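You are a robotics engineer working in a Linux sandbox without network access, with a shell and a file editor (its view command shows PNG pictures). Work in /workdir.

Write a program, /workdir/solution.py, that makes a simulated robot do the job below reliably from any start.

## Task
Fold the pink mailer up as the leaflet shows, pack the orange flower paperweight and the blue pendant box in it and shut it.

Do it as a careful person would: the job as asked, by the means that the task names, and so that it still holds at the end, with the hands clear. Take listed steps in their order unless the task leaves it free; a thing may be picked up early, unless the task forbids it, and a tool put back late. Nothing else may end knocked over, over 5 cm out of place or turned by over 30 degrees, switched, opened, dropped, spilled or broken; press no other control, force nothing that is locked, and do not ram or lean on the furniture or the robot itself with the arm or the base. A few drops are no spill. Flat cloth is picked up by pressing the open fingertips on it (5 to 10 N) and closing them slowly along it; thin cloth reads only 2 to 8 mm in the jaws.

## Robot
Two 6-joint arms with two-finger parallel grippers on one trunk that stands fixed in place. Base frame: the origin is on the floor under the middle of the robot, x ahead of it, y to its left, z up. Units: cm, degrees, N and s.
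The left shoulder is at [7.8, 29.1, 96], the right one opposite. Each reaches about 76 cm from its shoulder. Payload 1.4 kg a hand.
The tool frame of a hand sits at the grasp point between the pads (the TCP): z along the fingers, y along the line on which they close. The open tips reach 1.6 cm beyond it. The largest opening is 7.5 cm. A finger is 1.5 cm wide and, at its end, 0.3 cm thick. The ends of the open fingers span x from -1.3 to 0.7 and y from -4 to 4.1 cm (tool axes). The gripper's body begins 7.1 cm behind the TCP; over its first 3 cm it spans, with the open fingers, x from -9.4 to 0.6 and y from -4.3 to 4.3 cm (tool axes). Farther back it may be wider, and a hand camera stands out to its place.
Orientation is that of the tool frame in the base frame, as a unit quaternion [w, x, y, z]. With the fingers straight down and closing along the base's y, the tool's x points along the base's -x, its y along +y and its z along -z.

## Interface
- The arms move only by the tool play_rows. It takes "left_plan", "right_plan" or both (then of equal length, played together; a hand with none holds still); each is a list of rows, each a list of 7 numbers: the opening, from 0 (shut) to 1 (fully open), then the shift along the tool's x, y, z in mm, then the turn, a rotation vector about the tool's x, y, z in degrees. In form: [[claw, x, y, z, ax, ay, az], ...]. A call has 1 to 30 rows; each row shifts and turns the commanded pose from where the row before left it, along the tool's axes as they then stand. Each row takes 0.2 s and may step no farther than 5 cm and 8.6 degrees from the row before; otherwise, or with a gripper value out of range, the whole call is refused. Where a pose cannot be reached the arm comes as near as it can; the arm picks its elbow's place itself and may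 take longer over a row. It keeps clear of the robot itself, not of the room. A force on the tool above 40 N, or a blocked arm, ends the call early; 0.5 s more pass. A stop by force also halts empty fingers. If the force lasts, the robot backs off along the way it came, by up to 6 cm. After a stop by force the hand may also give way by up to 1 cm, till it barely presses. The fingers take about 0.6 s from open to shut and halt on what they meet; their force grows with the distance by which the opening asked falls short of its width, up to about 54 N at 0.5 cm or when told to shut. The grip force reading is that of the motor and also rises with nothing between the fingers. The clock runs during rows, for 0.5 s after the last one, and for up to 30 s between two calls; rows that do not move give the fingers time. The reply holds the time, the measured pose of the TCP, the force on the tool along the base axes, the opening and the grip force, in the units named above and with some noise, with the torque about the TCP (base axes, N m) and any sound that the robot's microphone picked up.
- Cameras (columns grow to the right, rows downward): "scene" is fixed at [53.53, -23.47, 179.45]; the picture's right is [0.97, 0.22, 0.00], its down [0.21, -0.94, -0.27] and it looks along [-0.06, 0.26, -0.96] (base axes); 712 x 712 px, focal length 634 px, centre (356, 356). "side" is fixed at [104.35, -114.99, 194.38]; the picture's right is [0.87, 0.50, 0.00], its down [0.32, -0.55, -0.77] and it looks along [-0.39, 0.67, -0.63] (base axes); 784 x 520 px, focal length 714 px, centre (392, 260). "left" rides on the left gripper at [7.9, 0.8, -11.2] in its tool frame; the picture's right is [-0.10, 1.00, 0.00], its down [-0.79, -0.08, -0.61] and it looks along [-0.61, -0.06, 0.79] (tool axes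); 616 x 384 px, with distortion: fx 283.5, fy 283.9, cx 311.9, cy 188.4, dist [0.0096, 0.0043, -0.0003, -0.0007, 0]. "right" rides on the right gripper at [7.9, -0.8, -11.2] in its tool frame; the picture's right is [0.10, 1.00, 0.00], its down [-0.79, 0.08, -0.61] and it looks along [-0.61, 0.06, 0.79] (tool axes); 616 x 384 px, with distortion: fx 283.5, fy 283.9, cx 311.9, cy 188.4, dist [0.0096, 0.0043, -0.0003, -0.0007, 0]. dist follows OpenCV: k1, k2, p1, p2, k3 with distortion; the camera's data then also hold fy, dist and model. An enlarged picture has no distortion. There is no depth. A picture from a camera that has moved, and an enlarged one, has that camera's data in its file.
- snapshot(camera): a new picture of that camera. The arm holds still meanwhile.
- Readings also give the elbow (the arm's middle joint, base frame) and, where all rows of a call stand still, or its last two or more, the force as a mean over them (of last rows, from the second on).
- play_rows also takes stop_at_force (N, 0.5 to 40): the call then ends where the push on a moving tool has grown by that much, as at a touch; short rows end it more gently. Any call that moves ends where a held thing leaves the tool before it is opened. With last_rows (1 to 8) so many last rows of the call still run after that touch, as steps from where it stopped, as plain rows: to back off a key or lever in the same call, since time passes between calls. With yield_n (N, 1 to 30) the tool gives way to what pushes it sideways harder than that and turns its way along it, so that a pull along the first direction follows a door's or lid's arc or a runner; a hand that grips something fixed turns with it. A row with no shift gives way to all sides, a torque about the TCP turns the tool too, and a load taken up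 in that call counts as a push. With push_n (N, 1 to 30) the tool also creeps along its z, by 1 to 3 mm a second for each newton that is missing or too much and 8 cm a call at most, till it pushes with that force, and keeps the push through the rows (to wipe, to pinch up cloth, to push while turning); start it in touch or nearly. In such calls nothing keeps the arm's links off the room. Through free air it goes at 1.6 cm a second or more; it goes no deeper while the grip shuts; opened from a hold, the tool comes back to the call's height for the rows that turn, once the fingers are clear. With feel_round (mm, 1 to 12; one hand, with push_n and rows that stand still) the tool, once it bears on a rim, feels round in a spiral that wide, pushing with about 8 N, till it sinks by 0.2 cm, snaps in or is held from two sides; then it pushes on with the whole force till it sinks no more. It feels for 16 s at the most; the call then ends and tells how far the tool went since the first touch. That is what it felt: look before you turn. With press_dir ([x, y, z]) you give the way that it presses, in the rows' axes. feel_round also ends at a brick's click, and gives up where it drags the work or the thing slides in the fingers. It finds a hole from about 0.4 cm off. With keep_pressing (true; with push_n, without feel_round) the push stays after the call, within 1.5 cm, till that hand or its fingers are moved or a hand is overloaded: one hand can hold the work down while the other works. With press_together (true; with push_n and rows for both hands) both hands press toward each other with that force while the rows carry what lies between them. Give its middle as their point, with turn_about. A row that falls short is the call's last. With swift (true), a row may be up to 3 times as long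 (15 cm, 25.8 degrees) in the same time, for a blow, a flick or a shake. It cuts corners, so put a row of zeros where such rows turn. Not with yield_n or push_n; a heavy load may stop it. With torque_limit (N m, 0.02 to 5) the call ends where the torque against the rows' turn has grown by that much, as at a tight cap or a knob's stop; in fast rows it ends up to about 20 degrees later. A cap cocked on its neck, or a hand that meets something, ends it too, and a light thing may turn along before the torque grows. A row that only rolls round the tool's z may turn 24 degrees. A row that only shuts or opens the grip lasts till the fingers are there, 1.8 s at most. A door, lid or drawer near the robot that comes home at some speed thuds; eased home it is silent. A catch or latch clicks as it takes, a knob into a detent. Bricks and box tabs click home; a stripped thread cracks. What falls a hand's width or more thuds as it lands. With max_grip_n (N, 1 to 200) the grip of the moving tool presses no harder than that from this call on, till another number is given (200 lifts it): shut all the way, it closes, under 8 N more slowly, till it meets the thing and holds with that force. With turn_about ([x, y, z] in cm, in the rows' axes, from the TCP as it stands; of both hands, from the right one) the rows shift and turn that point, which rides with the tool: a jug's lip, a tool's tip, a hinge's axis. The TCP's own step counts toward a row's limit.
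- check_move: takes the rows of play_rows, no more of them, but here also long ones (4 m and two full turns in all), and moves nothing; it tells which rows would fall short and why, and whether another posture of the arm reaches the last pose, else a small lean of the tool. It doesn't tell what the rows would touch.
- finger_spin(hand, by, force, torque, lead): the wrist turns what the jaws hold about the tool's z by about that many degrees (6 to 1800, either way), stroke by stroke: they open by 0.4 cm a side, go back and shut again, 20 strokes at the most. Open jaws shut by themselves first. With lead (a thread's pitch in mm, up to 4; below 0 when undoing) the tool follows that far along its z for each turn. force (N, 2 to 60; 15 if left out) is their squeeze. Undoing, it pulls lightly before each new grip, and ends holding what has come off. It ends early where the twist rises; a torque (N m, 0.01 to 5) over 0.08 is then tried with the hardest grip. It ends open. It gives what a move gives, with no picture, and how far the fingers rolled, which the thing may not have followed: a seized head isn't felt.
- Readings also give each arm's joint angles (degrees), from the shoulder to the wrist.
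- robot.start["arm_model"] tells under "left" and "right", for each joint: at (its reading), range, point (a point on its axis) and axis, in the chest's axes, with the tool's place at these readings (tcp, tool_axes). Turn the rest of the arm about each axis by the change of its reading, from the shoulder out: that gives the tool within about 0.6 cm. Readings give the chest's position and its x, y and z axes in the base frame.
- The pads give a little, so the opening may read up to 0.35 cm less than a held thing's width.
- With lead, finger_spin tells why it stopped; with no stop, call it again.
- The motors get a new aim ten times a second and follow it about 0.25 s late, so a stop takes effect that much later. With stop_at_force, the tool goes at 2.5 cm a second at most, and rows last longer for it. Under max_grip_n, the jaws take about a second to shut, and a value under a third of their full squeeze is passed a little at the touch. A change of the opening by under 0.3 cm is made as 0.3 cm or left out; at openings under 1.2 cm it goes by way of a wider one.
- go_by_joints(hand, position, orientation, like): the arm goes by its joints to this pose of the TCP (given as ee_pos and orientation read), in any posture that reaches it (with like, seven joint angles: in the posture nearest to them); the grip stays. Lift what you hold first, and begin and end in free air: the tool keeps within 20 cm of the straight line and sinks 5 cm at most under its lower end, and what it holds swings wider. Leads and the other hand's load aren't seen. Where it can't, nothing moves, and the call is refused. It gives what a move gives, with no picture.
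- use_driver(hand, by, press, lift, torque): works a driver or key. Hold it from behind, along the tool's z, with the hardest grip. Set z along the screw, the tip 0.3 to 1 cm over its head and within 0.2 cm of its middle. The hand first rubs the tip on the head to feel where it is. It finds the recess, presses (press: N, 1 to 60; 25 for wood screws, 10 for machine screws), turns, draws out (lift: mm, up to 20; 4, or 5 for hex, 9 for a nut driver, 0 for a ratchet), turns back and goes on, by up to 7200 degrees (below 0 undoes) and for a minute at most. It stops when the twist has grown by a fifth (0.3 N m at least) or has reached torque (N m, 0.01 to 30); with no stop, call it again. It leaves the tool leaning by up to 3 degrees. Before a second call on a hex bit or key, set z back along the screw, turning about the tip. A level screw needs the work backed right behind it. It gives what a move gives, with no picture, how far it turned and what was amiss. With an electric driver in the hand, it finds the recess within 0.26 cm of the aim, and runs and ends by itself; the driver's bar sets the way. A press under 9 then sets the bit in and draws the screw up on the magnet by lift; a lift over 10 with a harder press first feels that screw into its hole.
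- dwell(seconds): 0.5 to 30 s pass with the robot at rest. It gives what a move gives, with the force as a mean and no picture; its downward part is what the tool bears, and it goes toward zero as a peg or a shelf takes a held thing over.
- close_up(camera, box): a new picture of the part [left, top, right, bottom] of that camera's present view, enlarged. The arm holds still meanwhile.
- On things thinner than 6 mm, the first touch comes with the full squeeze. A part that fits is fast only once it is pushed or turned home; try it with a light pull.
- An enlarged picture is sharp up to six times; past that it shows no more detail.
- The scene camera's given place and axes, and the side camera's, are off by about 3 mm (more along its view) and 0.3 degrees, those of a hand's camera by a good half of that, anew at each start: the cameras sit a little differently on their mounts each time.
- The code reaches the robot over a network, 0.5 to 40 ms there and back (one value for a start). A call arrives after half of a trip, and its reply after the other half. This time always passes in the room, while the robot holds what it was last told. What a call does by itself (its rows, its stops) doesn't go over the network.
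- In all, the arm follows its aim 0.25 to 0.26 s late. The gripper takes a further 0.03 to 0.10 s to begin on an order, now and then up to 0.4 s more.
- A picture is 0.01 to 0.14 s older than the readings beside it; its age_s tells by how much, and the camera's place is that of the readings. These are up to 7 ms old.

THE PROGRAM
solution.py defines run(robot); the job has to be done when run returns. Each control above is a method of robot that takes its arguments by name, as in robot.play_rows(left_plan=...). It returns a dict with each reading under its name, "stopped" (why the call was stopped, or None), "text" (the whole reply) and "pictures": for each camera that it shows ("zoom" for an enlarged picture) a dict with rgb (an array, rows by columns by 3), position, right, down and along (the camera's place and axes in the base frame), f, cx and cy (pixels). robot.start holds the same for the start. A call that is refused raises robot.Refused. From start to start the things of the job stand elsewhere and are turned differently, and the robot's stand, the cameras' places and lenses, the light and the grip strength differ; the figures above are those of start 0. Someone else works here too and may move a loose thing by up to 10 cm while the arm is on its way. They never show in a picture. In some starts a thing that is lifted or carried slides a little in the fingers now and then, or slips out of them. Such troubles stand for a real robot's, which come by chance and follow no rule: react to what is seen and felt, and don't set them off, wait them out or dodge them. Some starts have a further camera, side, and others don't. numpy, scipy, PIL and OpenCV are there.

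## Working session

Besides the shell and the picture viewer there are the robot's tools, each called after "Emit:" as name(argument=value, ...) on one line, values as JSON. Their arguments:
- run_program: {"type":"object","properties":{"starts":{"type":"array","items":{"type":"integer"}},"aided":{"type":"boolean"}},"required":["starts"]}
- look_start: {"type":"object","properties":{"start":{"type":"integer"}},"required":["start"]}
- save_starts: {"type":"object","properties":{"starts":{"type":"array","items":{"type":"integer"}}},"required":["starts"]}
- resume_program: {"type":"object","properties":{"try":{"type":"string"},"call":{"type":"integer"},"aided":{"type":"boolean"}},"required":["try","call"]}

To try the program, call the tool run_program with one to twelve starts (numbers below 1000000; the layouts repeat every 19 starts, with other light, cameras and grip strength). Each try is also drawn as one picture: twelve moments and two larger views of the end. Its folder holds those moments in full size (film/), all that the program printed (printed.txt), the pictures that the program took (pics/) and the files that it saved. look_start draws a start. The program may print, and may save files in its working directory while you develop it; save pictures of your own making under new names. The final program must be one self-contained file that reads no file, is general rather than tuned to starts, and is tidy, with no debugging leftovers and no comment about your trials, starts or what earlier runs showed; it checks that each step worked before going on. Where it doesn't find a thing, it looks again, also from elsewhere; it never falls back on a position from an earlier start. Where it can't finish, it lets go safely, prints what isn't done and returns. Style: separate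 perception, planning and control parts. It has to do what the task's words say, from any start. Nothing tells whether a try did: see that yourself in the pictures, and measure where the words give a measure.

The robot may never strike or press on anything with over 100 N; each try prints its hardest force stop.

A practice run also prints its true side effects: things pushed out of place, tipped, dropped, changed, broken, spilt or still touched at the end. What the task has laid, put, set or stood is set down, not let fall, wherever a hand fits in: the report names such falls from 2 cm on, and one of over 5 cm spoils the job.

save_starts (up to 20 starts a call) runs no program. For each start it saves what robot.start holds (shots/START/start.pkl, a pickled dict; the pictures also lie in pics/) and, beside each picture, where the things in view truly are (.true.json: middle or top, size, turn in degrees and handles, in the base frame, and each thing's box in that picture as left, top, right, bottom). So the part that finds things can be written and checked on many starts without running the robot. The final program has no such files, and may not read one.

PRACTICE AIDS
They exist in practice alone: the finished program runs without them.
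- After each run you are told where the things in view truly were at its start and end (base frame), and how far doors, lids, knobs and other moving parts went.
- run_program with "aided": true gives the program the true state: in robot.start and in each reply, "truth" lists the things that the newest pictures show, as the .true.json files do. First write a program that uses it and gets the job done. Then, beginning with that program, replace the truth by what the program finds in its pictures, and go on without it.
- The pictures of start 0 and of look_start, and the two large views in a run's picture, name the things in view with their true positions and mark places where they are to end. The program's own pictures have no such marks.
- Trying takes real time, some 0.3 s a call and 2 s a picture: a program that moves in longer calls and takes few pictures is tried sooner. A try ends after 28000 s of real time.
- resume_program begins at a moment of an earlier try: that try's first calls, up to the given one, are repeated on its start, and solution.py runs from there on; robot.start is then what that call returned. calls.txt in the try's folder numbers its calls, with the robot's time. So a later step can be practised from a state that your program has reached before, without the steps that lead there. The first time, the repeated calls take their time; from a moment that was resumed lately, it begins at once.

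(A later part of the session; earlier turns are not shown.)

```bash
cd /workdir && cat src/e_steps.py
```

```text
# ============================================================================ planning: ways to touch and hold

FRONT, BACK, LID, TUCK = "front wall", "back wall", "lid", "tuck flap"
BOTH_FINGERS = np.r_[FINGER_BALLS, FINGER_BALLS * [1, -1, 1, 1]]


def angle_between(a, b):
    return np.degrees(np.arccos(np.clip((a * b).sum(-1), -1, 1)))


def beyond(x, limit, width):
    return (np.maximum(x - limit, 0) / width) ** 2


def rise(R, way):
    """The angle by which a hand, from its tips to its wrist, runs along a way."""
    return 90 - angle_between(-R[..., 2], way)


def whichever(R):
    return np.zeros(len(R))


def upright(width):
    return lambda R: (angle_between(-R[..., 2], Z) / width) ** 2


def with_jaws(closing, pointing):
    """Both attitudes in which the jaws close along one way and point along another."""
    return np.array([np.c_[np.cross(y, pointing), y, pointing] for y in (closing, -closing)])


def swung(attitudes, axis, angles):
    return (turn(axis, np.array(angles))[:, None] @ attitudes).reshape(-1, 3, 3)


def on_face(point, normal, gap=0.0):
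    return lambda R: point + normal * (gap + tip_reach(R, normal))[..., None]


def outward(panel):
    """+1 for a panel of the right side, -1 for one of the left."""
    return 1 if panel.startswith("right") else -1


def side_flap(side):
    return side + " outer wall", side + " wall top", side + " inner wall"


def pushing(mailer, panel, u, v, also=()):
    """The station at which shut fingertips push on a panel's outer face."""
    origin, axes = mailer.frames()[panel]
    point, normal, sides = mailer.on(panel, u, v), -axes[:, 2], PANEL_SIDES[panel]

    def stand_off(R):
        local = (point + BOTH_FINGERS[:, :3] @ transpose(R) - origin) @ axes
        beside = np.maximum((local[..., :2] @ sides[:, :2].T + sides[:, 2]).max(-1), 0)
        bulge = BOTH_FINGERS[:, 3] ** 2 - beside**2
        return np.maximum(tip_reach(R, normal), np.where(bulge > 0, np.sqrt(np.abs(bulge)) + local[..., 2], -9).max(-1))

    def liking(R):
        return ((stand_off(R) - tip_reach(R, normal)) / 0.9) ** 2 + beyond(-rise(R, normal), -8, 25) + upright(55)(R)

    place = lambda R: point + normal * (CARD / 2 + stand_off(R))[..., None]
    return Station(place, liking, mailer=mailer, touching=(panel, *also))


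def round_the_edge(first, panel):
    """Stations that lead from beyond a panel's free edge to behind it."""
    axes = first.mailer.frames()[panel][1]
    behind, past = -1.1 * axes[:, 2], 2.5 * axes @ PANELS[panel][2]
    station = lambda shift, back, touching: Station(
        lambda R: first.place(R) + shift - back * R[..., 2], first.liking, mailer=first.mailer, touching=touching, steady=20, attitudes=first.attitudes)
    return [station(behind + past, 3, ()), station(behind + past, 0, ()), station(behind, 0, (panel,))]


def under_the_edge(mailer, panel, spots, liking, attitudes=None):
    """Stations that slide shut fingertips along the table under a raised edge."""
    return [Station(on_face(mailer.at(u, v), Z, height), liking, touching=(panel,), steady=20, attitudes=attitudes)
            for (u, v), height in zip(spots, (2.5, 0.15, 0.15))]


def short_of(point, pointing=-Z, clear=4.5):
    """The place from which a hand goes straight onto a point, well beyond the edge that it will pass."""
    return lambda R: point - R[..., 2] * clear / np.maximum(R[..., 2] @ pointing, 0.5)[..., None]


class Hold:
    """A way for the helping hand to keep the mailer in place: it presses with a force, or pinches."""

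    def __init__(self, stations, attitudes=None, press=3.0, pinch=0.0, thickness=CARD):
        self.stations, self.attitudes, self.press, self.pinch, self.thickness = stations, attitudes, press, pinch, thickness


def pressing_base(mailer, spots, states):
    holds = []
    for u, v in spots:
        above = Station(on_face(mailer.at(u, v, 2.5), Z, CARD), upright(38), touching=("base",))
        down = [Station(on_face(mailer.at(u, v), Z, CARD), upright(70), mailer=state, touching=("base",), steady=30) for state in states]
        holds.append(Hold([above, *down], press=19))
    return holds


def pinching(mailer, panel, spots, states, pointing=None, also=()):
    normal = mailer.facing(panel)
    pointing = -mailer.frames()[panel][1] @ PANELS[panel][2] if pointing is None else pointing
    attitudes = swung(with_jaws(normal, pointing), normal, range(-60, 61, 10))
    holds, touching = [], (panel, *also)
    for spot in spots:
        point = mailer.on(panel, *spot)
        stations = [Station(short_of(point, pointing), upright(45), 3, mailer),
                    Station(point, whichever, 3, mailer, touching, steady=30)]
        stations += [Station(point, whichever, CARD, state, touching, steady=30) for state in states]
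        holds.append(Hold(stations, attitudes, pinch=25))
    return holds


def pinching_side(mailer, side, states):
    """The holds that pinch a finished side wall from above."""
    across, touching, holds = mailer.way(1, 0), (*side_flap(side), side + " front ear", side + " back ear"), []
    attitudes = swung(with_jaws(across, -Z), across, range(-30, 61, 5))
    for v in (-1.5, 1):
        point = mailer.at(outward(side) * 8.45, v, 3.2)
        stations = [Station(short_of(point), upright(60), 3.5, mailer),
                    Station(point, whichever, 3.5, mailer, touching, steady=30)]
        stations += [Station(point, whichever, 1, state, touching, steady=30) for state in states]
        holds.append(Hold(stations, attitudes, press=8, pinch=15, thickness=1))
    return holds


class Plan:
    """The poses of the working hand for one step, and of the helping hand if there is one."""

    def __init__(self, cost, hand, poses, hold=None, hold_poses=None):
        self.cost, self.hand, self.poses, self.hold, self.hold_poses = cost, hand, poses, hold, hold_poses


RESTING = {hand: arm_balls(hand, REST, 0) for hand in SIDE}


def plan_alone(scene, hand, stations, attitudes=None):
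    cost, poses, _ = Course(scene, hand, stations, attitudes).best(RESTING[OTHER[hand]], REST)
    return Plan(cost, hand, poses)


def plan_with_help(scene, hand, stations, holds, attitudes=None):
    work = Course(scene, hand, stations, attitudes)
    cost, poses, free = work.best()
    plans = [Plan(cost + 300, hand, poses)]
    for rank, hold in enumerate(holds):
        if cost + rank + 3 < min(cheapest(plans).cost, RISKY):
            helper = Course(scene, OTHER[hand], hold.stations, hold.attitudes)
            balls = helper.best(free[::max(1, len(free) // 4)], REST)[2]
            work_cost, poses, balls = work.best(balls[-1], REST)
            hold_cost, hold_poses, _ = helper.best(balls, REST)
            plans.append(Plan(work_cost + hold_cost + rank, hand, poses, hold, hold_poses))
    return cheapest(plans)


def cheapest(plans):
    return min(plans, key=lambda plan: plan.cost)


# ============================================================================ planning: the steps

SPRING_BACK = 0.6  # the share of a fold that stays
STRADDLE_GAP = 7.4
PROPPED = 85  # the back wall's angle at which its ear fits under a side wall's top, and its wing is clear of it
CREASED, ROLLED = (52, 55, 36), (90, 80, 100)  # the folds of a side flap
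TABLE_FRICTION = 0.3
FREE_EDGES = {FRONT: [(3, -10.37), (-3, -10.37)], "inner wall": [(19.88, -2.4), (19.88, 2.4)], "back ear": [(13.22, 7.3)]}


def plan_lift_edge(scene, panel, roll):
    """One fingertip stands behind a flat panel's crease, the other at its edge; the hand then rolls over the first."""
    mailer = scene.mailer
    out = mailer.axes @ PANELS[panel][2]
    along = np.cross(out, Z)
    attitudes = swung(with_jaws(out, -Z), out, range(-30, 31, 6))
    plans = []
    for u, v in FREE_EDGES[panel.replace("left ", "").replace("right ", "")]:
        foot = mailer.at(u * PANELS[panel][2][0] or u, v, CARD) - out * (STRADDLE_GAP - 0.5)

        def place(height, foot=foot):
            return lambda R: foot + R[..., 1] * np.sign(R[..., 1] @ out)[..., None] * STRADDLE_GAP / 2 + Z * (height + 0.55 * np.abs(R[..., 2, :1]))

        stations = [Station(place(height), lambda R: (R[..., 2, 0] / 0.3) ** 2, STRADDLE_GAP, touching=tuple(PANELS), steady=60, turned=turn(along, angle))
                    for height, angle in ((2.5, -2.5), (0, -2.5), (0, roll / 2), (0, roll), (3, roll))]
        for hand in SIDE:
            plans.append(plan_alone(scene, hand, stations, attitudes))
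            plans[-1].foot, plans[-1].along, plans[-1].roll = foot, along, roll
    return cheapest(plans)


def fold_angles(start, top, step):
    return np.linspace(start, top, int(np.ceil((top - start) / step)) + 1)


def as_sweep(plan, mailer, panel, angles, force):
    """Marks a plan as one whose last poses push a panel through these angles, with about that force."""
    plan.panel, plan.angles, plan.force = panel, angles, force
    plan.ways = [mailer.folded({panel: angle}).facing(panel) for angle in angles]
    return plan


def plan_front_wall(scene, top):
    mailer = scene.mailer
    out, start = mailer.way(0, -1), mailer.folds[FRONT]
    angles = np.r_[fold_angles(start + 10, 125, 23), fold_angles(125, top, 12)[1:]]
    low = lambda R: beyond(-rise(R, out), -38, 5) + upright(60)(R) + (R[..., 0] @ out / 0.4) ** 2
    plans = []
    for hand, s in SIDE.items():
        u, stations = -2.7 * s, []
        for angle in angles:
            state = mailer.folded({FRONT: angle})
            normal = -state.facing(FRONT)
            way, least = (out, 14) if angle < 100 else (normal, 12)
            liking = low if angle < 35 else lambda R, way=way, least=least: beyond(-rise(R, way), -least, 8) + upright(50)(R)
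            seen = state.folded({FRONT: angle + 25}) if angle < 100 else state
            stations.append(Station(on_face(state.on(FRONT, u, -9.3), normal, CARD / 2), liking, mailer=seen, touching=(FRONT,)))
        entry = under_the_edge(mailer, FRONT, [(u, -12.5), (u, -11.8), (u, -9.3)], low)
        if start > 40:
            entry = round_the_edge(pushing(mailer, FRONT, u, -9.3), FRONT)
        holds = pressing_base(mailer, [(s * a, 2.5) for a in (1, 3, 5)], [mailer, mailer.folded({FRONT: top})])
        plans.append(plan_with_help(scene, hand, entry + stations, holds))
    return as_sweep(cheapest(plans), mailer, FRONT, angles, 4.5)


def about_back_crease(mailer, angle):
    return turn(mailer.way(1, 0), angle - mailer.folds[BACK])


def plan_back_wall(scene, ear, top):
    """The open jaws slide onto an ear that is a little raised, and turn the wall up by it."""
    mailer, s, slant = scene.mailer, outward(ear), 48
    held, wall = mailer.folded({ear: slant}), mailer.frames()[BACK][1]
    gap = np.clip((4.73 * sin(min(mailer.folds[ear], slant)) + 0.8) / cos(slant), 2.6, 4.5)
    depth = (0.2 + gap / 2 * cos(slant)) / sin(slant)
    grip = lambda state: state.on(ear, s * (EAR_U + depth), 7.4)
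    normal, touching, out = held.facing(ear), (ear, BACK), wall @ [s, 0, 0]
    attitudes = swung(with_jaws(normal, -held.frames()[ear][1] @ [s, 0, 0]), normal, range(-50, 51, 5))
    stations = [Station(grip(held) + 4.3 * out + 2.5 * wall[:, 2], whichever, gap, touching=touching),
                Station(grip(held) + 3.9 * out, whichever, gap, touching=touching, steady=50),
                Station(grip(held), whichever, gap, held, touching, steady=50)]
    states = [held.folded({BACK: angle}) for angle in fold_angles(mailer.folds[BACK], top, 16)[1:]]
    stations += [Station(grip(state), upright(120), CARD, state, touching, steady=50, turned=about_back_crease(mailer, state.folds[BACK])) for state in states]
    holds = pressing_base(mailer, [(-s * u, 0) for u in (1, 3.5, 6)], [mailer, states[-1]])
    return plan_with_help(scene, ear.split()[0], stations, holds, attitudes)


def plan_ear(scene, ear, top):
    mailer, s, is_front = scene.mailer, outward(ear), "front" in ear
    if is_front:  # the ear would jam on the base if its wall tipped inward
        mailer = mailer.folded({FRONT: 86})
        holds = pinching(mailer, FRONT, [(-s * u, -8.2) for u in (3, 5.5)], [mailer])
    else:
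        holds = pressing_base(mailer, [(-s * u, 0) for u in (2, 4, 6)], [mailer])
    angles = np.r_[mailer.folds[ear], fold_angles(mailer.folds[ear] + 10, top, 27)]
    wall = mailer.folds[PANELS[ear][0]]
    first = np.clip((0.8 + 1.9 * cos(wall)) / max(sin(wall), 0.1), 2.4, 3.6)
    height = lambda angle: (-1 if is_front else 1) * (HALF_DEPTH + np.interp(angle, [0, 60, 150], [first, 2.4, 1.6]))
    stations = [pushing(mailer.folded({ear: angle}), ear, s * 12.0, height(angle)) for angle in angles]
    plan = plan_with_help(scene, ear.split()[0], round_the_edge(stations[0], ear) + stations[1:], holds)
    return as_sweep(plan, mailer, ear, angles[1:], 1)


def propping(mailer, ear, states):
    """The hold that pinches a folded back ear and turns the back wall upright by it."""
    mailer, s, start = mailer.folded({ear: 90}), outward(ear), mailer.folds[BACK]
    grip = lambda angle: mailer.folded({BACK: angle}).on(ear, s * 11.1, 7.6)
    touching, across = (ear, ear.replace("back", "front")), mailer.way(1, 0)
    stations = [Station(lambda R: grip(start) - 4.5 * R[..., 2], whichever, 3, mailer, touching), Station(grip(start), whichever, 3, mailer, touching, steady=50)]
    steps = [(angle, force, mailer.folded({BACK: angle})) for angle, force in zip(np.linspace(start, PROPPED, 4)[1:], (6, 11, 13))]
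    for angle, force, state in steps + [(PROPPED, 13, state) for state in states]:
        stations.append(Station(grip(angle), whichever, CARD, state, touching, -force * Z, 50, about_back_crease(mailer, angle)))
    return Hold(stations, swung(with_jaws(across, -Z), across, range(-20, 31, 4)), press=2, pinch=28)


def crease_top_stations(mailer, side):
    """Shut fingers raise a side flap from under its edge, and end lying across the top of its outer wall."""
    s, (outer, top, inner), v = outward(side), side_flap(side), -1
    out = mailer.way(s, 0)
    touching = (outer, top, inner, side + " front ear", side + " back ear")
    leaning = lambda lean: swung(swung(with_jaws(out, -Z), np.cross(Z, out), [lean]), Z, range(-36, 37, 6))
    liking = lambda R: (R[..., 0] @ out / 0.4) ** 2
    station = lambda place, lean, state: Station(place, liking, 0, state, touching, steady=3, attitudes=leaning(lean))
    stations = [station(mailer.at(s * u, v, height), 42, mailer) for u, height in ((21.3, 2.7), (21, 0.35), (18.4, 0.35))]
    for folds, reach, lean in (((12, 8, 36), 2.8, 45), ((32, 8, 38), 2.7, 55), ((55, 8, 36), 2.6, 65), ((78, 7, 33), 2.6, 75), ((90, 10, 45), 2.4, 80), ((90, 12, 58), 2.2, 83)):
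        state = mailer.folded(dict(zip((outer, top, inner), folds)))
        stations.append(station(on_face(state.on(inner, s * (INNER_U + reach), v), -state.facing(inner), CARD / 2), lean, state))
    stations.append(station(mailer.at(s * 7.1, v, 6.6), 83, mailer.folded({outer: 90, top: 17, inner: 75})))
    stations.append(station(mailer.at(s * 6.8, v, 5.9), 80, mailer.folded({outer: 90, top: 90, inner: 40})))
    return stations


def roll_stations(mailer, side):
    """Open jaws take a creased side flap between them, stand its outer wall up and swing its inner wall down."""
    s, (outer, top, inner) = outward(side), side_flap(side)
    out = mailer.way(s, 0)
    touching = (outer, top, inner, side + " front ear", side + " back ear")
    forward_leans = swung(with_jaws(out, -Z), mailer.way(1, 0), range(0, 45, 3))
    inward = lambda tilt: Z * sin(tilt) - out * cos(tilt)

    def station(place, tilt, gap, state, load):
        attitudes = swung(forward_leans, np.cross(Z, out), [tilt])
        return Station(place, lambda R: (R[..., 2, 0] / 0.9) ** 2, gap, state, touching, load, 3, attitudes=attitudes)

    stations, start = [], mailer.folds[outer]
    for angle, reach, spare, force in ((start, 7.5, 0.9, 0), (start, 3.8, 0.8, 0), (start / 2 + 45, 3.8, 0, 2), (90, 3.7, 0, 3.5)):
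        state = mailer.folded({outer: angle})
        outer_tip = state.on(outer, s * (WALL_U + reach), 0, -CARD / 2 - spare)
        stations.append(station(outer_tip + inward(38) * FULL_GAP / 2, 38, FULL_GAP, state, force * state.facing(outer)))
    for swing, reach, tilt in ((88, 3.8, 32), (115, 3.7, 20), (135, 3.6, 10), (150, 3.5, 4), (163, 3.4, 0)):
        state = mailer.folded({outer: 90, top: 0.55 * swing, inner: 0.45 * swing})
        inner_tip = state.on(inner, s * (INNER_U + reach), 0, -CARD)
        gap = (WALL_U + CARD / 2 - (inner_tip - mailer.origin) @ out) / cos(tilt)
        stations.append(station(inner_tip - inward(tilt) * gap / 2, tilt, gap, state, -3 * out - 1.5 * Z))
    return stations + [station(mailer.at(s * 8.4, 0, 2.4), -5, 1.5, mailer.folded({outer: 90, top: 80, inner: 100}), -1.5 * out)]


def plan_side(scene, side):
    """Creases a side flap's top unless that is done, and rolls the flap in."""
    outer, top, inner = side_flap(side)
    s, mailer = outward(side), scene.mailer
    standing = mailer.folded({BACK: PROPPED + 2})
    first = crease_top_stations(standing, side) if mailer.folds[top] < 30 else []
    second = roll_stations(standing.folded(dict(zip(side_flap(side), CREASED))) if first else standing, side)
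    second[0].steady = 0
    states = [station.mailer for station in second[3:8:2]]
    if mailer.folds[OTHER[side] + " outer wall"] < 80:
        holds = [propping(mailer, OTHER[side] + " back ear", states)]
    else:
        holds = pinching_side(mailer, OTHER[side], states)
    plan = plan_with_help(scene, side, first + second, holds)
    plan.creasing, plan.rolling, last = plan.poses[:len(first)], plan.poses[len(first):-1], plan.poses[-1]
    plan.rocking = [Pose(last.tip - mailer.way(s * shift, 0), turn(mailer.way(0, s), tilt) @ last.R, 0, last.load) for shift, tilt in ((0, 7), (0.4, -7))]
    return plan


def holding_tray(mailer, hand, states):
    """The holds by which a hand keeps the finished tray in place."""
    s = outward(hand)
    return pinching(mailer, FRONT, [(s * u, -8.2) for u in (3, -3, 5.5)], states) + pinching_side(mailer, hand, states)


def plan_turn(scene, hand, panel, spot, leans, top):
    """The jaws pinch a standing flap and turn it about its crease."""
    mailer = scene.mailer
    axes = mailer.frames()[panel][1]
    attitudes = swung(with_jaws(axes[:, 2], -axes @ PANELS[panel][2]), axes[:, 2], leans)
    point, touching = mailer.on(panel, *spot), (panel,)
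    stations = [Station(lambda R: point - 4.5 * R[..., 2], whichever, 3.5, touching=touching), Station(point, whichever, 3.5, touching=touching, steady=50)]
    angles = fold_angles(mailer.folds[panel], top, 19)[1:]
    for state in [mailer.folded({panel: angle}) for angle in angles]:
        stations.append(Station(state.on(panel, *spot), upright(150), CARD, state, touching, steady=50, turned=state.frames()[panel][1] @ axes.T))
    plan = plan_with_help(scene, hand, stations, holding_tray(mailer, OTHER[hand], [stations[-1].mailer]), attitudes)
    plan.panel, plan.angles = panel, angles
    return plan


def plan_turn_wing(scene, wing, top):
    s = outward(wing)
    return plan_turn(scene, wing.split()[0], wing, (s * (WING_U + 2.7), 16.3), s * np.arange(45, 81, 5), top)


def plan_turn_tuck_flap(scene, top):
    return cheapest(plan_turn(scene, hand, TUCK, (outward(hand) * 4.5, TUCK_V + 2.3), -outward(hand) * np.arange(0, 91, 10), top) for hand in SIDE)


def astride_lid(mailer, flap, stroke):
    """Stations at which one finger is behind the lid and the other before it, on a flap.

    The stroke lists (u, v, the lid's fold, the flap's fold, the fingers' room before and behind the lid, their push).
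    """
    stations = []
    for u, v, lid, fold, ahead, behind, push in stroke:
        state, turned = mailer.folded({LID: lid, flap: fold}), turn(mailer.way(1, 0), lid - mailer.folds[LID])
        stations.append(Station(state.on(LID, u, v, (ahead - behind) / 2), upright(70), ahead + behind, state, (flap, LID, TUCK), push, 50, turned))
    return stations


def along_lid(mailer, leans):
    axes = mailer.frames()[LID][1]
    return swung(with_jaws(axes[:, 2], -axes[:, 1]), axes[:, 2], leans)


def plan_squeeze_wing(scene, wing):
    """The jaws wipe a half folded wing toward the lid and shut on both."""
    mailer, s, hand = scene.mailer, outward(wing), wing.split()[0]
    inward, start = mailer.way(-s, 0), mailer.folds[wing]
    stations = astride_lid(mailer, wing, [(s * u, v, mailer.folds[LID], fold, ahead, behind, force * inward) for u, v, fold, ahead, behind, force in (
        (13.5, 18.5, start, 2.4, 1.6, 0), (12.2, 16.3, start, 2.4, 1.6, 0), (8.4, 16.3, 90, 2.4, 1.1, 3), (6.6, 16.3, 122, 2.6, 0.6, 3.5),
        (5.1, 16.3, 135, 2.7, 0.4, 3), (5.1, 16.3, 150, 2.1, 0.15, 1), (5.1, 16.3, 90, 5.2, 2.3, 0), (11, 22, 90, 5.2, 2.3, 0))])
    attitudes = along_lid(mailer, s * np.arange(-55, -14, 5))
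    leading = np.maximum(-attitudes[..., 2] @ inward, -(attitudes[..., 2] * cos(40) + attitudes[..., 0] * sin(40)) @ inward)
    plan = plan_with_help(scene, hand, stations, holding_tray(mailer, OTHER[hand], [stations[3].mailer]), attitudes[leading < 0.1])
    plan.shut, plan.held = 5, 5
    return plan


def plan_squeeze_tuck_flap(scene, tipped=62):
    """The jaws wipe the half folded tuck flap toward the lid, shut on both, and tip the lid forward."""
    mailer = scene.mailer
    lid, rest = mailer.folds[LID], max(0.6 * tipped, mailer.folds[LID])
    along = -mailer.frames()[LID][1][:, 1]
    stroke = [(0, TUCK_V + above, lid, fold, ahead, behind, force * along) for above, fold, ahead, behind, force in (
        (5, mailer.folds[TUCK], 2.3, 3.2, 0), (1.8, 62, 2.4, 3.1, 2), (0.1, 92, 2.9, 2.6, 5), (-1.5, 118, 2.9, 2, 5),
        (-2.6, 130, 2.9, 0.6, 5), (-3.0, 134, 3.2, 0.3, 3), (-3.0, 134, 3.2, 0.2, 2))]
    stroke += [(0, TUCK_V - 3.0, angle, 134, 3.2, 0.2, -3 * Z) for angle in np.linspace(lid, tipped, 5)[1:]]
    stroke += [(0, TUCK_V + above, rest, fold, ahead, behind, NO_LOAD) for above, fold, ahead, behind in (
        (-3.0, 134, 3.2, 0.2), (-3.0, 90, 5.4, 1.1), (2, 84, 5.4, 1.1))]
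    plan = cheapest(plan_alone(scene, hand, astride_lid(mailer, TUCK, stroke), along_lid(mailer, range(-35, 36, 5))) for hand in SIDE)
    plan.shut, plan.held = 6, 10
    return plan


def plan_shut(scene):
    """One fingertip presses the lid down while the other keeps the tuck flap in, till that is behind the front wall."""
    mailer, across = scene.mailer, scene.mailer.way(1, 0)
    start, stations = mailer.folds[LID], []
    for angle, lean, gap, above, force in ((start, 0, 7.4, 5, 0), (start, 0, 7.4, 0, 0), (56, 0, 7.4, 0, 2), (56, 0, 5.5, 0, 2), (58, 4, 4.3, 0, 2.5), (59, 8, 3.3, 0, 2.5), (72, 21, 3.3, 0, 3),
                                           (78, 5, 4.5, 0, 3), (90, -3, 4.7, 0, 5), (90, -3, 4.7, 4, 0)):
        state, turned = mailer.folded({LID: max(angle, start)}), turn(across, lean)
        place = state.on(LID, 0, TUCK_V - 3.7, -CARD / 2) + turned @ mailer.way(0, -gap / 2) + above * Z
        stations.append(Station(place, upright(70), gap, state, (LID, TUCK, FRONT), -force * Z, 50, turned))
    attitudes = swung(with_jaws(mailer.way(0, 1), -Z), mailer.way(0, 1), range(-24, 25, 6))
    return cheapest(plan_alone(scene, hand, stations, attitudes) for hand in SIDE)
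```

```bash
cd /workdir && cat src/e_move.py src/e_order.py src/dev2.py src/dev4.py
```

```text
# ============================================================================ planning: looking, moving the mailer, packing

HAND_CAMERA, HAND_SIGHT = np.array([7.9, 0, -11.2]) - TIP, np.array([-0.38, 0, 0.92])  # the sight line passes above the fingers
PRESS_SPOTS = {"base": (0, 0), LID: (0, 15.5), FRONT: (0, -7.7), "left outer wall": (-11.5, 0), "right outer wall": (11.5, 0),
               "left inner wall": (-17, 0), "right inner wall": (17, 0)}
SEATS = {BOX: (-2.9, 0.3), WEIGHT: (3.3, 0.3)}
CARRYING = 7.2  # the height of a carried thing's foot


def plan_viewpoint(scene, hand, target, distance):
    """A pose from which a hand's camera looks steeply down on a point."""
    place = lambda R: target - R @ (HAND_CAMERA + distance * HAND_SIGHT)
    liking = lambda R: (angle_between(R @ HAND_SIGHT, -Z) / 6) ** 2
    return plan_alone(scene, hand, [Station(place, liking, FULL_GAP)])


def plan_tour(scene, hand, count=7):
    """Poses, as unlike each other as can be, from which a hand's camera sees the flat blank."""
    R = ATTITUDES[angle_between(ATTITUDES @ HAND_SIGHT, -Z) < 48]
    tips = scene.mailer.at(0, 3) + np.random.default_rng(0).uniform(-5, 5, (len(R), 3)) * [1, 1, 0] - R @ (HAND_CAMERA + 28 * HAND_SIGHT)
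    q, spare = inverse(hand, tips, R)
    room = scene.clearance(arm_balls(hand, q, FULL_GAP), other=RESTING[OTHER[hand]])
    q = q[(spare > 9) & (room > 2.5) & (tips[:, 2] > TABLE + 8)]
    postures = [REST]
    while len(postures) <= min(count, len(q)):
        postures.append(q[np.linalg.norm(q[:, None] - postures, axis=-1).min(1).argmax()])
    return [Pose(*forward(hand, posture), FULL_GAP) for posture in sorted(postures[1:], key=lambda posture: -posture[5])]


def stride(a, b):
    """How far the mailer's parts go between two places."""
    return np.linalg.norm((np.asarray(a) - b) * [1, 1, 0.3], axis=-1)


def plan_leg(scene, goal, longest):
    """Places that lead the mailer part of the way to a goal, round the other things."""
    start = scene.mailer.place
    goal = np.r_[goal[:2], start[2] + wrap(goal[2] - start[2])]
    vias = (start + goal) / 2 + np.r_[[[0, 0, 0]], np.random.default_rng(0).normal(0, [6, 7, 18], (160, 3))]
    paths = np.r_[np.linspace(start, vias, 7)[:-1], np.linspace(vias, goal, 7)]
    room = scene.room_for(paths)
    need = np.minimum(np.minimum(room[0] + 0.4 * stride(paths, start), room[-1] + 0.4 * stride(paths, goal)), 2)
    gone = np.cumsum(np.r_[np.zeros((1, len(vias))), stride(paths[1:], paths[:-1])], 0)
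    best = (gone[-1] + 6 * np.maximum(need - room, 0).sum(0) + np.maximum(30 - paths[6, :, 0], 0)).argmin()
    length = gone[-1, best] / np.ceil(gone[-1, best] / longest)
    return np.array([np.interp(np.linspace(0, length, 5), gone[:, best], values) for values in paths[:, best].T]).T


def plan_drag(scene, places):
    """Both hands press on parts of the mailer that lie flat, well apart, and slide it through places."""
    states, courses = [scene.mailer.put(place) for place in places], {hand: [] for hand in SIDE}
    for panel, spot in PRESS_SPOTS.items():
        points = np.array([state.at(*spot, CARD) for state in states])
        if scene.table.distance(points).max() < -2 and scene.mailer.on(panel, *spot)[2] < TABLE + 1.3:
            stations = [Station(on_face(points[0], Z, 2.5), upright(35), touching=tuple(PANELS))]
            stations += [Station(on_face(point, Z), upright(70), 0, state, tuple(PANELS), steady=3) for point, state in zip(points, states)]
            for hand in SIDE:
                course = Course(scene, hand, stations, keep=200)
                courses[hand].append((course.best(None, REST), course, np.array(spot)))
    pairs = []
    for (left_cost, left_poses, left_balls), _, left_spot in courses["left"]:
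        for (right_cost, *_), course, right_spot in courses["right"]:
            span = np.linalg.norm(left_spot - right_spot)
            if span > 14 and (states[2].at(*left_spot) - states[2].at(*right_spot))[1] > 0:
                pairs.append((left_cost + 200 / span, right_cost, left_poses, left_balls, course))
    plans = [Plan(np.inf, "left", [])]
    for cost, right_cost, poses, balls, course in sorted(pairs, key=lambda pair: pair[0] + pair[1]):
        if cost + right_cost < cheapest(plans).cost:
            right_cost, right_poses, _ = course.best(balls, REST)
            plans.append(Plan(cost + right_cost, "left", poses, hold_poses=right_poses))
    return cheapest(plans)


def plan_shift(scene, places):
    """One hand takes the mailer through places by its front wall."""
    mailer, plans = scene.mailer, []
    for u in (-3, 3):
        hold = pinching(mailer, FRONT, [(u, -8.3)], [])[0]
        stations = hold.stations + [Station(state.on(FRONT, u, -8.3), whichever, CARD, state, (FRONT,), steady=30, turned=turn(Z, state.yaw - mailer.yaw))
                                    for state in map(mailer.put, places[1:])]
        plans += [plan_alone(scene, hand, stations, hold.attitudes) for hand in SIDE]
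    return cheapest(plans)


def plan_move(scene, goal):
    """The next leg of the mailer's way to a place: by its front wall if that stands and can be reached, else by pressing on it."""
    plans = []
    for longest in (16, 8, 4):
        places = plan_leg(scene, goal, longest)
        for planner in (plan_shift, plan_drag) if scene.mailer.folds[FRONT] > 60 else (plan_drag,):
            plans.append(planner(scene, places))
            plans[-1].end = places[-1]
            if plans[-1].cost < FAIR:
                return plans[-1]
    return cheapest(plans)


LEANS = np.arange(-60, 61, 4)
BESIDE_FINGERS = ("board", "base", BOX, WEIGHT, *(name for name in PANELS if name.startswith(("left", "right")) and "wing" not in name))


def grasp_options(scene, hand, foot, yaws, gap, short, tips=(0,)):
    """For each lean of the hand, the cheapest way to hold a thing that stands at a place: costs, attitudes and fingertips.

    The jaws close along one of the yaws, so far short of the thing's middle; tips are angles by which it may be out of level.
    """
    tips = np.array(tips, float)[:, None]
    R = turn(Z, yaws) @ turn(X, LEANS[:, None, None] + tips) @ with_jaws(X, -Z)[0]
    points = foot + 0.7 * R[..., 2] - short * unit(R[..., 2] * [1, 1, 0]) + (1.1 + short / 6 + 3 * sin(np.abs(tips)))[..., None] * Z
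    cost = (tips / 5) ** 2
    for place in (points, points + (TABLE + CARRYING - foot[2]) * Z):
        q, spare = inverse(hand, place, R)
        room = scene.clearance(arm_balls(hand, q, gap), None, BESIDE_FINGERS, RESTING[OTHER[hand]])
        cost = cost + tightness((spare - 7) / 5) + tightness(room) + crowding(scene, place, R, gap)
    best = np.arange(len(LEANS)), *np.unravel_index(cost.reshape(len(LEANS), -1).argmin(1), cost.shape[1:])
    return cost[best], R[best], points[best]


def crowding(scene, points, R, gap):
    """The cost of fingers that come down close to an item that they aren't meant for."""
    fingers = np.array([points + s * (gap / 2 + 0.3) * R[..., 1] for s in (1, -1)])
    return sum(beyond(-scene.things[name].distance(fingers).min(0), -1.2, 0.5) for name in SEATS if name in scene.things)


def plan_carry(scene, item, foot, yaws, askew=0):
    """A hand takes an item, with its jaws askew by an angle, and sets it down at a place, turned to one of some yaws."""
    others = Scene(scene.mailer, {name: block for name, block in scene.things.items() if name != item.name})
    width = 2 * (item.outline @ [cos(askew), sin(askew)]).max() if askew % 90 == 0 else 2 * item.outline[:, 0].max() / cos(askew) + 0.7
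    both_ways = lambda yaws: np.r_[yaws, np.add(yaws, 180)] + askew
    own, plans = range(0, 180, 20) if item.name == WEIGHT else [item.yaw], []
    for hand, short in product(SIDE, (0, 2.4) if item.name == BOX and askew == 0 else (0,)):
        up = grasp_options(others, hand, item.foot, both_ways(own), FULL_GAP, short)
        down = grasp_options(others, hand, foot, both_ways(yaws), width + 1, short, (0, -7, 7, -14, 14))
        cost = up[0] + down[0] + (LEANS / 25) ** 2 + 5 * short
        take, put = (Pose(points[cost.argmin()], R[cost.argmin()], FULL_GAP) for _, R, points in (up, down))
        raised = lambda pose, place: pose.but((TABLE + CARRYING - place[2]) * Z)
        plans.append(Plan(cost.min(), hand, [raised(take, item.foot), take, raised(put, foot), put]))
    plan = cheapest(plans)
    corners = (item.corners() - plan.poses[1].tip) @ plan.poses[1].R
    plan.item, plan.foot, plan.width, plan.others = item, foot, width, others
    plan.cargo = np.linspace(corners, np.roll(corners, 2, 0), 5).reshape(-1, 3)
    return plan


def plan_packing(scene, item):
    return plan_carry(scene, item, scene.mailer.at(*SEATS[item.name], CARD), [scene.mailer.yaw])


def plan_parking(scene, item):
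    """Sets an item down on the table where it is easy to take."""
    spots = np.array([(x, y, TABLE) for x in range(30, 53, 3) for y in range(-42, 43, 3)])
    room = np.min([block.distance(spots + Z) for block in scene.things.values()] + [*scene.mailer.distances(spots + Z).values()], 0)
    cost = beyond(-room, -12, 1.5) + beyond(scene.table.distance(spots), -7, 0.5) + np.abs(spots[:, 0] - 43) / 3 + np.linalg.norm(spots - item.foot, axis=1) / 4
    spot = spots[cost.argmin()]
    facing = np.degrees(np.arctan2(spot[1] - np.copysign(30, spot[1]), spot[0])) - 90
    plans = []
    for askew, doubt in ((0, 0), (12, 5), (-12, 5), (24, 15), (-24, 15), (90, 30))[:6 if item.name == BOX else 1]:
        plans.append(plan_carry(scene, item, spot, facing + np.array([-30, 0, 30]), askew))
        plans[-1].cost += doubt
    plan = cheapest(plans)
    turned = plan.poses[3].R @ plan.poses[1].R.T @ item.axes
    parked = Thing(item.name, spot, np.degrees(np.arctan2(turned[1, 0], turned[0, 0])))
    plan.cost = max(plan.cost, plan_packing(scene, parked).cost) + 15
    return plan


# ============================================================================ planning: what comes next, and where

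FLAT_PLACE, TRAY_PLACE, LID_PLACE = (38, 12, -78), (43, 14, -82), (44, 12, -80)  # where the arms reach well
TIPPED = {LID: 34, TUCK: 84}
RAISED = 7  # the fold from which a fingertip fits under a panel's edge


class Step:
    """One thing to do to the mailer: its planner, the skill that carries the plan out, and the folds that it should leave."""

    def __init__(self, name, planner, skill, folds, place):
        self.name, self.planner, self.skill, self.folds, self.place = name, planner, skill, folds, np.array(place, float)


def find_place(scene, planner, favourite):
    """A free place for the mailer, near a favourite one, at which a step is easy; else the least hard one."""
    places = favourite + np.array([(x, y, yaw) for x in range(-12, 7, 2) for y in range(-36, 13, 3) for yaw in range(-32, 33, 8)])
    room = scene.room_for(places)
    rank = np.linalg.norm((places - favourite) * [1, 0.5, 0.35], axis=1) + beyond(-room, -4, 1.2) + np.where(room < 1, np.inf, 0)
    tried = [(np.inf, scene.mailer.place)]
    while len(tried) < 24 and min(cost for cost, _ in tried) > EASY + len(tried) and np.isfinite(rank.min()):
        place = places[rank.argmin()]
        tried.append((planner(scene.having(scene.mailer.put(place))).cost, place))
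        rank += 8 * np.exp(-(stride(places, place) / 4.5) ** 2)
        rank[(places == place).all(1)] = np.inf
    return min(tried, key=lambda option: option[0])[1]


def lift_step(panel, roll):
    return Step(f"raise the edge of the {panel}", lambda scene: plan_lift_edge(scene, panel, roll), "lift_edge", {panel: 16}, FLAT_PLACE)


def front_wall_step(folds, tries):
    name = "fold up the front wall"
    if folds[FRONT] < RAISED:
        return lift_step(FRONT, 42)
    if folds[FRONT] < 83:
        return Step(name, lambda scene: plan_front_wall(scene, 157 + 3 * min(tries[name], 2)), "sweep", {FRONT: 88}, FLAT_PLACE)
    return None


def back_wall_step(folds, tries):
    ear, top = "left back ear", 52 if folds[BACK] < 14 else 88
    if folds[BACK] > 34:
        return None
    if folds[ear] < RAISED and folds[BACK] < 14:
        return lift_step(ear, 36)
    return Step(f"fold the back wall to {top} degrees", lambda scene: plan_back_wall(scene, ear, top), "turn_by_ear", {BACK: 0.48 * top, ear: 28}, FLAT_PLACE)


def ear_step(folds, tries):
    for side in SIDE:
        if sum(folds[panel] for panel in side_flap(side)) < RAISED:
            return lift_step(side + " inner wall", 40)
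    for ear in ("left front ear", "right front ear", "left back ear", "right back ear"):
        if folds[ear] < 76:
            name = "fold in the " + ear
            return Step(name, lambda scene: plan_ear(scene, ear, 152 + 4 * min(tries[name], 2)), "sweep", {ear: 89}, TRAY_PLACE)
    return None


def side_step(folds, tries, locked):
    for side in ("right", "left"):
        name, (outer, top, inner) = f"roll in the {side} side", side_flap(side)
        if folds[outer] + folds[top] + folds[inner] < RAISED:
            return lift_step(inner, 40)
        if folds[outer] < 75 or side not in locked and (tries[name] < 2 or folds[top] + folds[inner] < 160):
            return Step(name, lambda scene: plan_side(scene, side), "fold_side", {BACK: 90, **dict(zip(side_flap(side), ROLLED))}, TRAY_PLACE)
    return None


def wing_step(folds, tries):
    for wing in ("left lid wing", "right lid wing"):
        if folds[wing] < 45:
            return Step("bend the " + wing, lambda scene: plan_turn_wing(scene, wing, 108), "turn_flap", {wing: 62}, LID_PLACE)
        if folds[wing] < 80:
            return Step("fold in the " + wing, lambda scene: plan_squeeze_wing(scene, wing), "squeeze_flap", {wing: 90}, LID_PLACE)
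    return None


def plan_tuck_flap_before_shutting(scene):
    """The mailer is hard to move once its lid is tipped, so its place has to do for shutting too."""
    plan = plan_squeeze_tuck_flap(scene)
    plan.cost = max(plan.cost, plan_shut(scene.having(scene.mailer.folded(TIPPED))).cost)
    return plan


def lid_step(folds, tries):
    if folds[LID] > 83:
        return None
    if folds[LID] < 20 and folds[TUCK] < 35:
        return Step("bend the tuck flap", lambda scene: plan_turn_tuck_flap(scene, 90), "turn_flap", {TUCK: 49}, LID_PLACE)
    if folds[LID] < 20:
        return Step("fold in the tuck flap", plan_tuck_flap_before_shutting, "squeeze_flap", TIPPED, LID_PLACE)
    return Step("shut the lid", plan_shut, "shut_lid", {LID: 91, TUCK: 88}, LID_PLACE)

import base64, zlib, pickle, sys, io
np.set_printoptions(precision=2,suppress=True,linewidth=200)
class Counted:
    def __init__(s,robot,n=0,T=None): s.robot=robot; s.n=n; s.start=robot.start; s.Refused=robot.Refused; s.T=T or {}; s.take(robot.start); s.t=0
    def take(s,r):
        for t in r.get('truth',[]): s.T[t['name'].replace('pink mailer ','')]=t
        s.t=r.get('time_s',0)
    def __getattr__(s,name):
        def call(**kw):
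            s.n+=1; r=getattr(s.robot,name)(**kw); s.take(r)
            if name in('play_rows','dwell','go_by_joints'):
                ex=[l[:200] for l in r['text'].split('\n') if not l.startswith(('left_','right_','chest','time_s','left joints','right joints','stops so far'))]
                if ex: print('TEXT',s.n,ex)
            return r
        return call
class Pk(pickle.Pickler):
    def persistent_id(s,o): return 'robot' if isinstance(o,Counted) else None
    def reducer_override(s,o):
        if isinstance(o,np.ndarray) and o.size>30000: return np.zeros,(o.shape,o.dtype)
        if type(o).__name__ in globals() and type(o) is globals()[type(o).__name__] and hasattr(o,'__dict__') and type(o).__module__==Pk.__module__: return getattr,(Ref(type(o).__name__),'obj'),o.__dict__
        return NotImplemented
class Ref:
    def __init__(s,n): s.n=n
def _dump(o):
    class P(Pk):
        def persistent_id(s,o): return 'robot' if isinstance(o,Counted) else ('new',o.n) if isinstance(o,Ref) else None
    f=io.BytesIO(); P(f).dump(o); return f.getvalue()
def _load(data,robot):
    class H: pass
    class U(pickle.Unpickler):
        def persistent_load(s,k):
            if k=='robot': return robot
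            h=H(); h.obj=object.__new__(globals()[k[1]]); return h
    return U(io.BytesIO(data)).load()
def mark(job,name):
    r=job.body.robot; job.body.reading=None
    open(f'mark_{name}.pkl','wb').write(zlib.compress(pickle.dumps((r.n,r.T,_dump(job))))); print('MARK',name,'call',r.n,'t',r.t)
def restore(robot):
    n,T,d=pickle.loads(zlib.decompress(base64.b64decode(STATE))); return _load(d,Counted(robot,n,T))
def true_mailer(r):
    m=r.T['pink mailer']; return Mailer(m['centre'],m['yaw'],{k:t['now'] for k,t in r.T.items() if 'now' in t})
SHORT=lambda k:''.join(w[0].upper() for w in k.split())
def short(f): return ' '.join(f'{SHORT(k)}={v:.0f}' for k,v in f.items() if abs(v)>.9)

import time as _time
def mark(job,name):
    r=job.hands.robot
    open(f'mark_{r.n}.pkl','wb').write(zlib.compress(pickle.dumps((r.n,r.T,_dump(job))))); print('MARK',r.n,name,'stage',job.at,'t',r.t,'real %.0f'%(_time.time()-T0))
T0=_time.time()
class Enough(Exception): pass
class DevJob(Job):
    def look(s,doubtful=()):
        t0=_time.process_time(); Job.look(s,doubtful); m=s.mailer; T=s.hands.robot.T
        print('LOOK',m.place,short(m.folds),'cpu %.1f'%(_time.process_time()-t0))
        if 'pink mailer' in T:
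            t=true_mailer(s.hands.robot); print('TRUE',t.place,short(t.folds),'| err',m.place-t.place,short({k:m.folds[k]-v for k,v in t.folds.items() if abs(m.folds[k]-v)>3}))
        mark(s,'')
        s.looks=getattr(s,'looks',0)+1
        if s.looks>=LOOKS: raise Enough
    def make_room(s,planner,fav):
        p=Job.make_room(s,planner,fav); print('  plan',p.hand,round(p.cost)); return p
    def move_mailer(s,goal): print('  move to',goal); Job.move_mailer(s,goal)
    def attempt(s,step): print('STEP',step.name); Job.attempt(s,step)
def spy(cls,name,show):
    f=getattr(cls,name) if not isinstance(cls,dict) else cls[name]
    def g(*a,**k):
        t=_time.process_time(); r=f(*a,**k); print('  ',name,show(a,r),'cpu %.1f'%(_time.process_time()-t)); return r
    cls.__setitem__(name,g) if isinstance(cls,dict) else setattr(cls,name,g)
spy(Eyes,'calibrate',lambda a,r:(np.array(r),a[0].errors,[np.r_[m.misreading.offset,m.misreading.shift] for m in a[0].arms.values()]))
spy(globals(),'plan_move',lambda a,r:(r.end,r.hand,round(r.cost,1),[(p[1].tip-a[0].mailer.origin)@a[0].mailer.axes for p in(r.poses,r.hold_poses) if p]))
#lambda a,r:(a[1][-1],round(r.cost,1),[(p[1].tip-a[0].mailer.origin)@a[0].mailer.axes for p in(r.poses,r.hold_poses) if p]))
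#lambda a,r:(a[1][-1],r.hand,round(r.cost,1)))
spy(globals(),'find_place',lambda a,r:r)
def _inp(self,mailer):
    view=self.view_of(mailer); seen=fit_place(view,mailer); print('   in_place',seen.place-mailer.place,'%.2f %d'%agreement(view,seen)); self.view_of=lambda m:view
    r=_inp0(self,mailer); del self.view_of; return r
_inp0=Eyes.in_place; Eyes.in_place=_inp
LOOKS,UNTIL,FROM=999,99,None
def prepare(job): pass
def run(robot):
    if STATE: job=restore(robot); job.looks=0
    else: job=DevJob(Counted(robot)); job.at=0
    if FROM is not None: job.at=FROM
    try:
        prepare(job)
        for k,(name,stage) in enumerate(job.stages()):
            if job.at<=k<=UNTIL: job.at=k; print('STAGE',name); stage()
    except Stuck as e: print('STUCK',e); job.hands.release()
    except Enough: pass
def touch_test(job):
    H=job.hands; m=job.mailer
    for hand in SIDE:
        for lean in (0,35):
            p=m.at(0,8,CARD); lk=lambda R:((angle_between(-R[...,2],Z)-lean)/6)**2
            plan=plan_alone(job.scene,hand,[Station(on_face(p,Z,2.5),lk,touching=tuple(PANELS)),Station(on_face(p,Z),lk,touching=tuple(PANELS),steady=50)])
            if plan.cost>FAIR: continue
            H.travel(job.scene,hand,plan.poses[0]); a=H.arms[hand]; low=plan.poses[1]; H.move(hand,[low.but(.5*Z)]*2,step=.8); H.trim(hand); z=[]
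            for f in (3,6): H.move(hand,[low.but(load=-f*Z)]*3,step=.4); z.append(a.tip[2]-low.tip[2])
            print('TOUCH',hand,angle_between(-low.R[:,2],Z).round(),np.array(z),(a.tip-low.tip)[:2]); H.move(hand,[low,plan.poses[0]])
        H.rest(job.scene)
def with_touch(job):
    g=job.get_ready
    job.stages=lambda:[('ready',lambda:(g(),touch_test(job),job.__dict__.pop('stages')))]+DevJob.stages(job)[1:]
```

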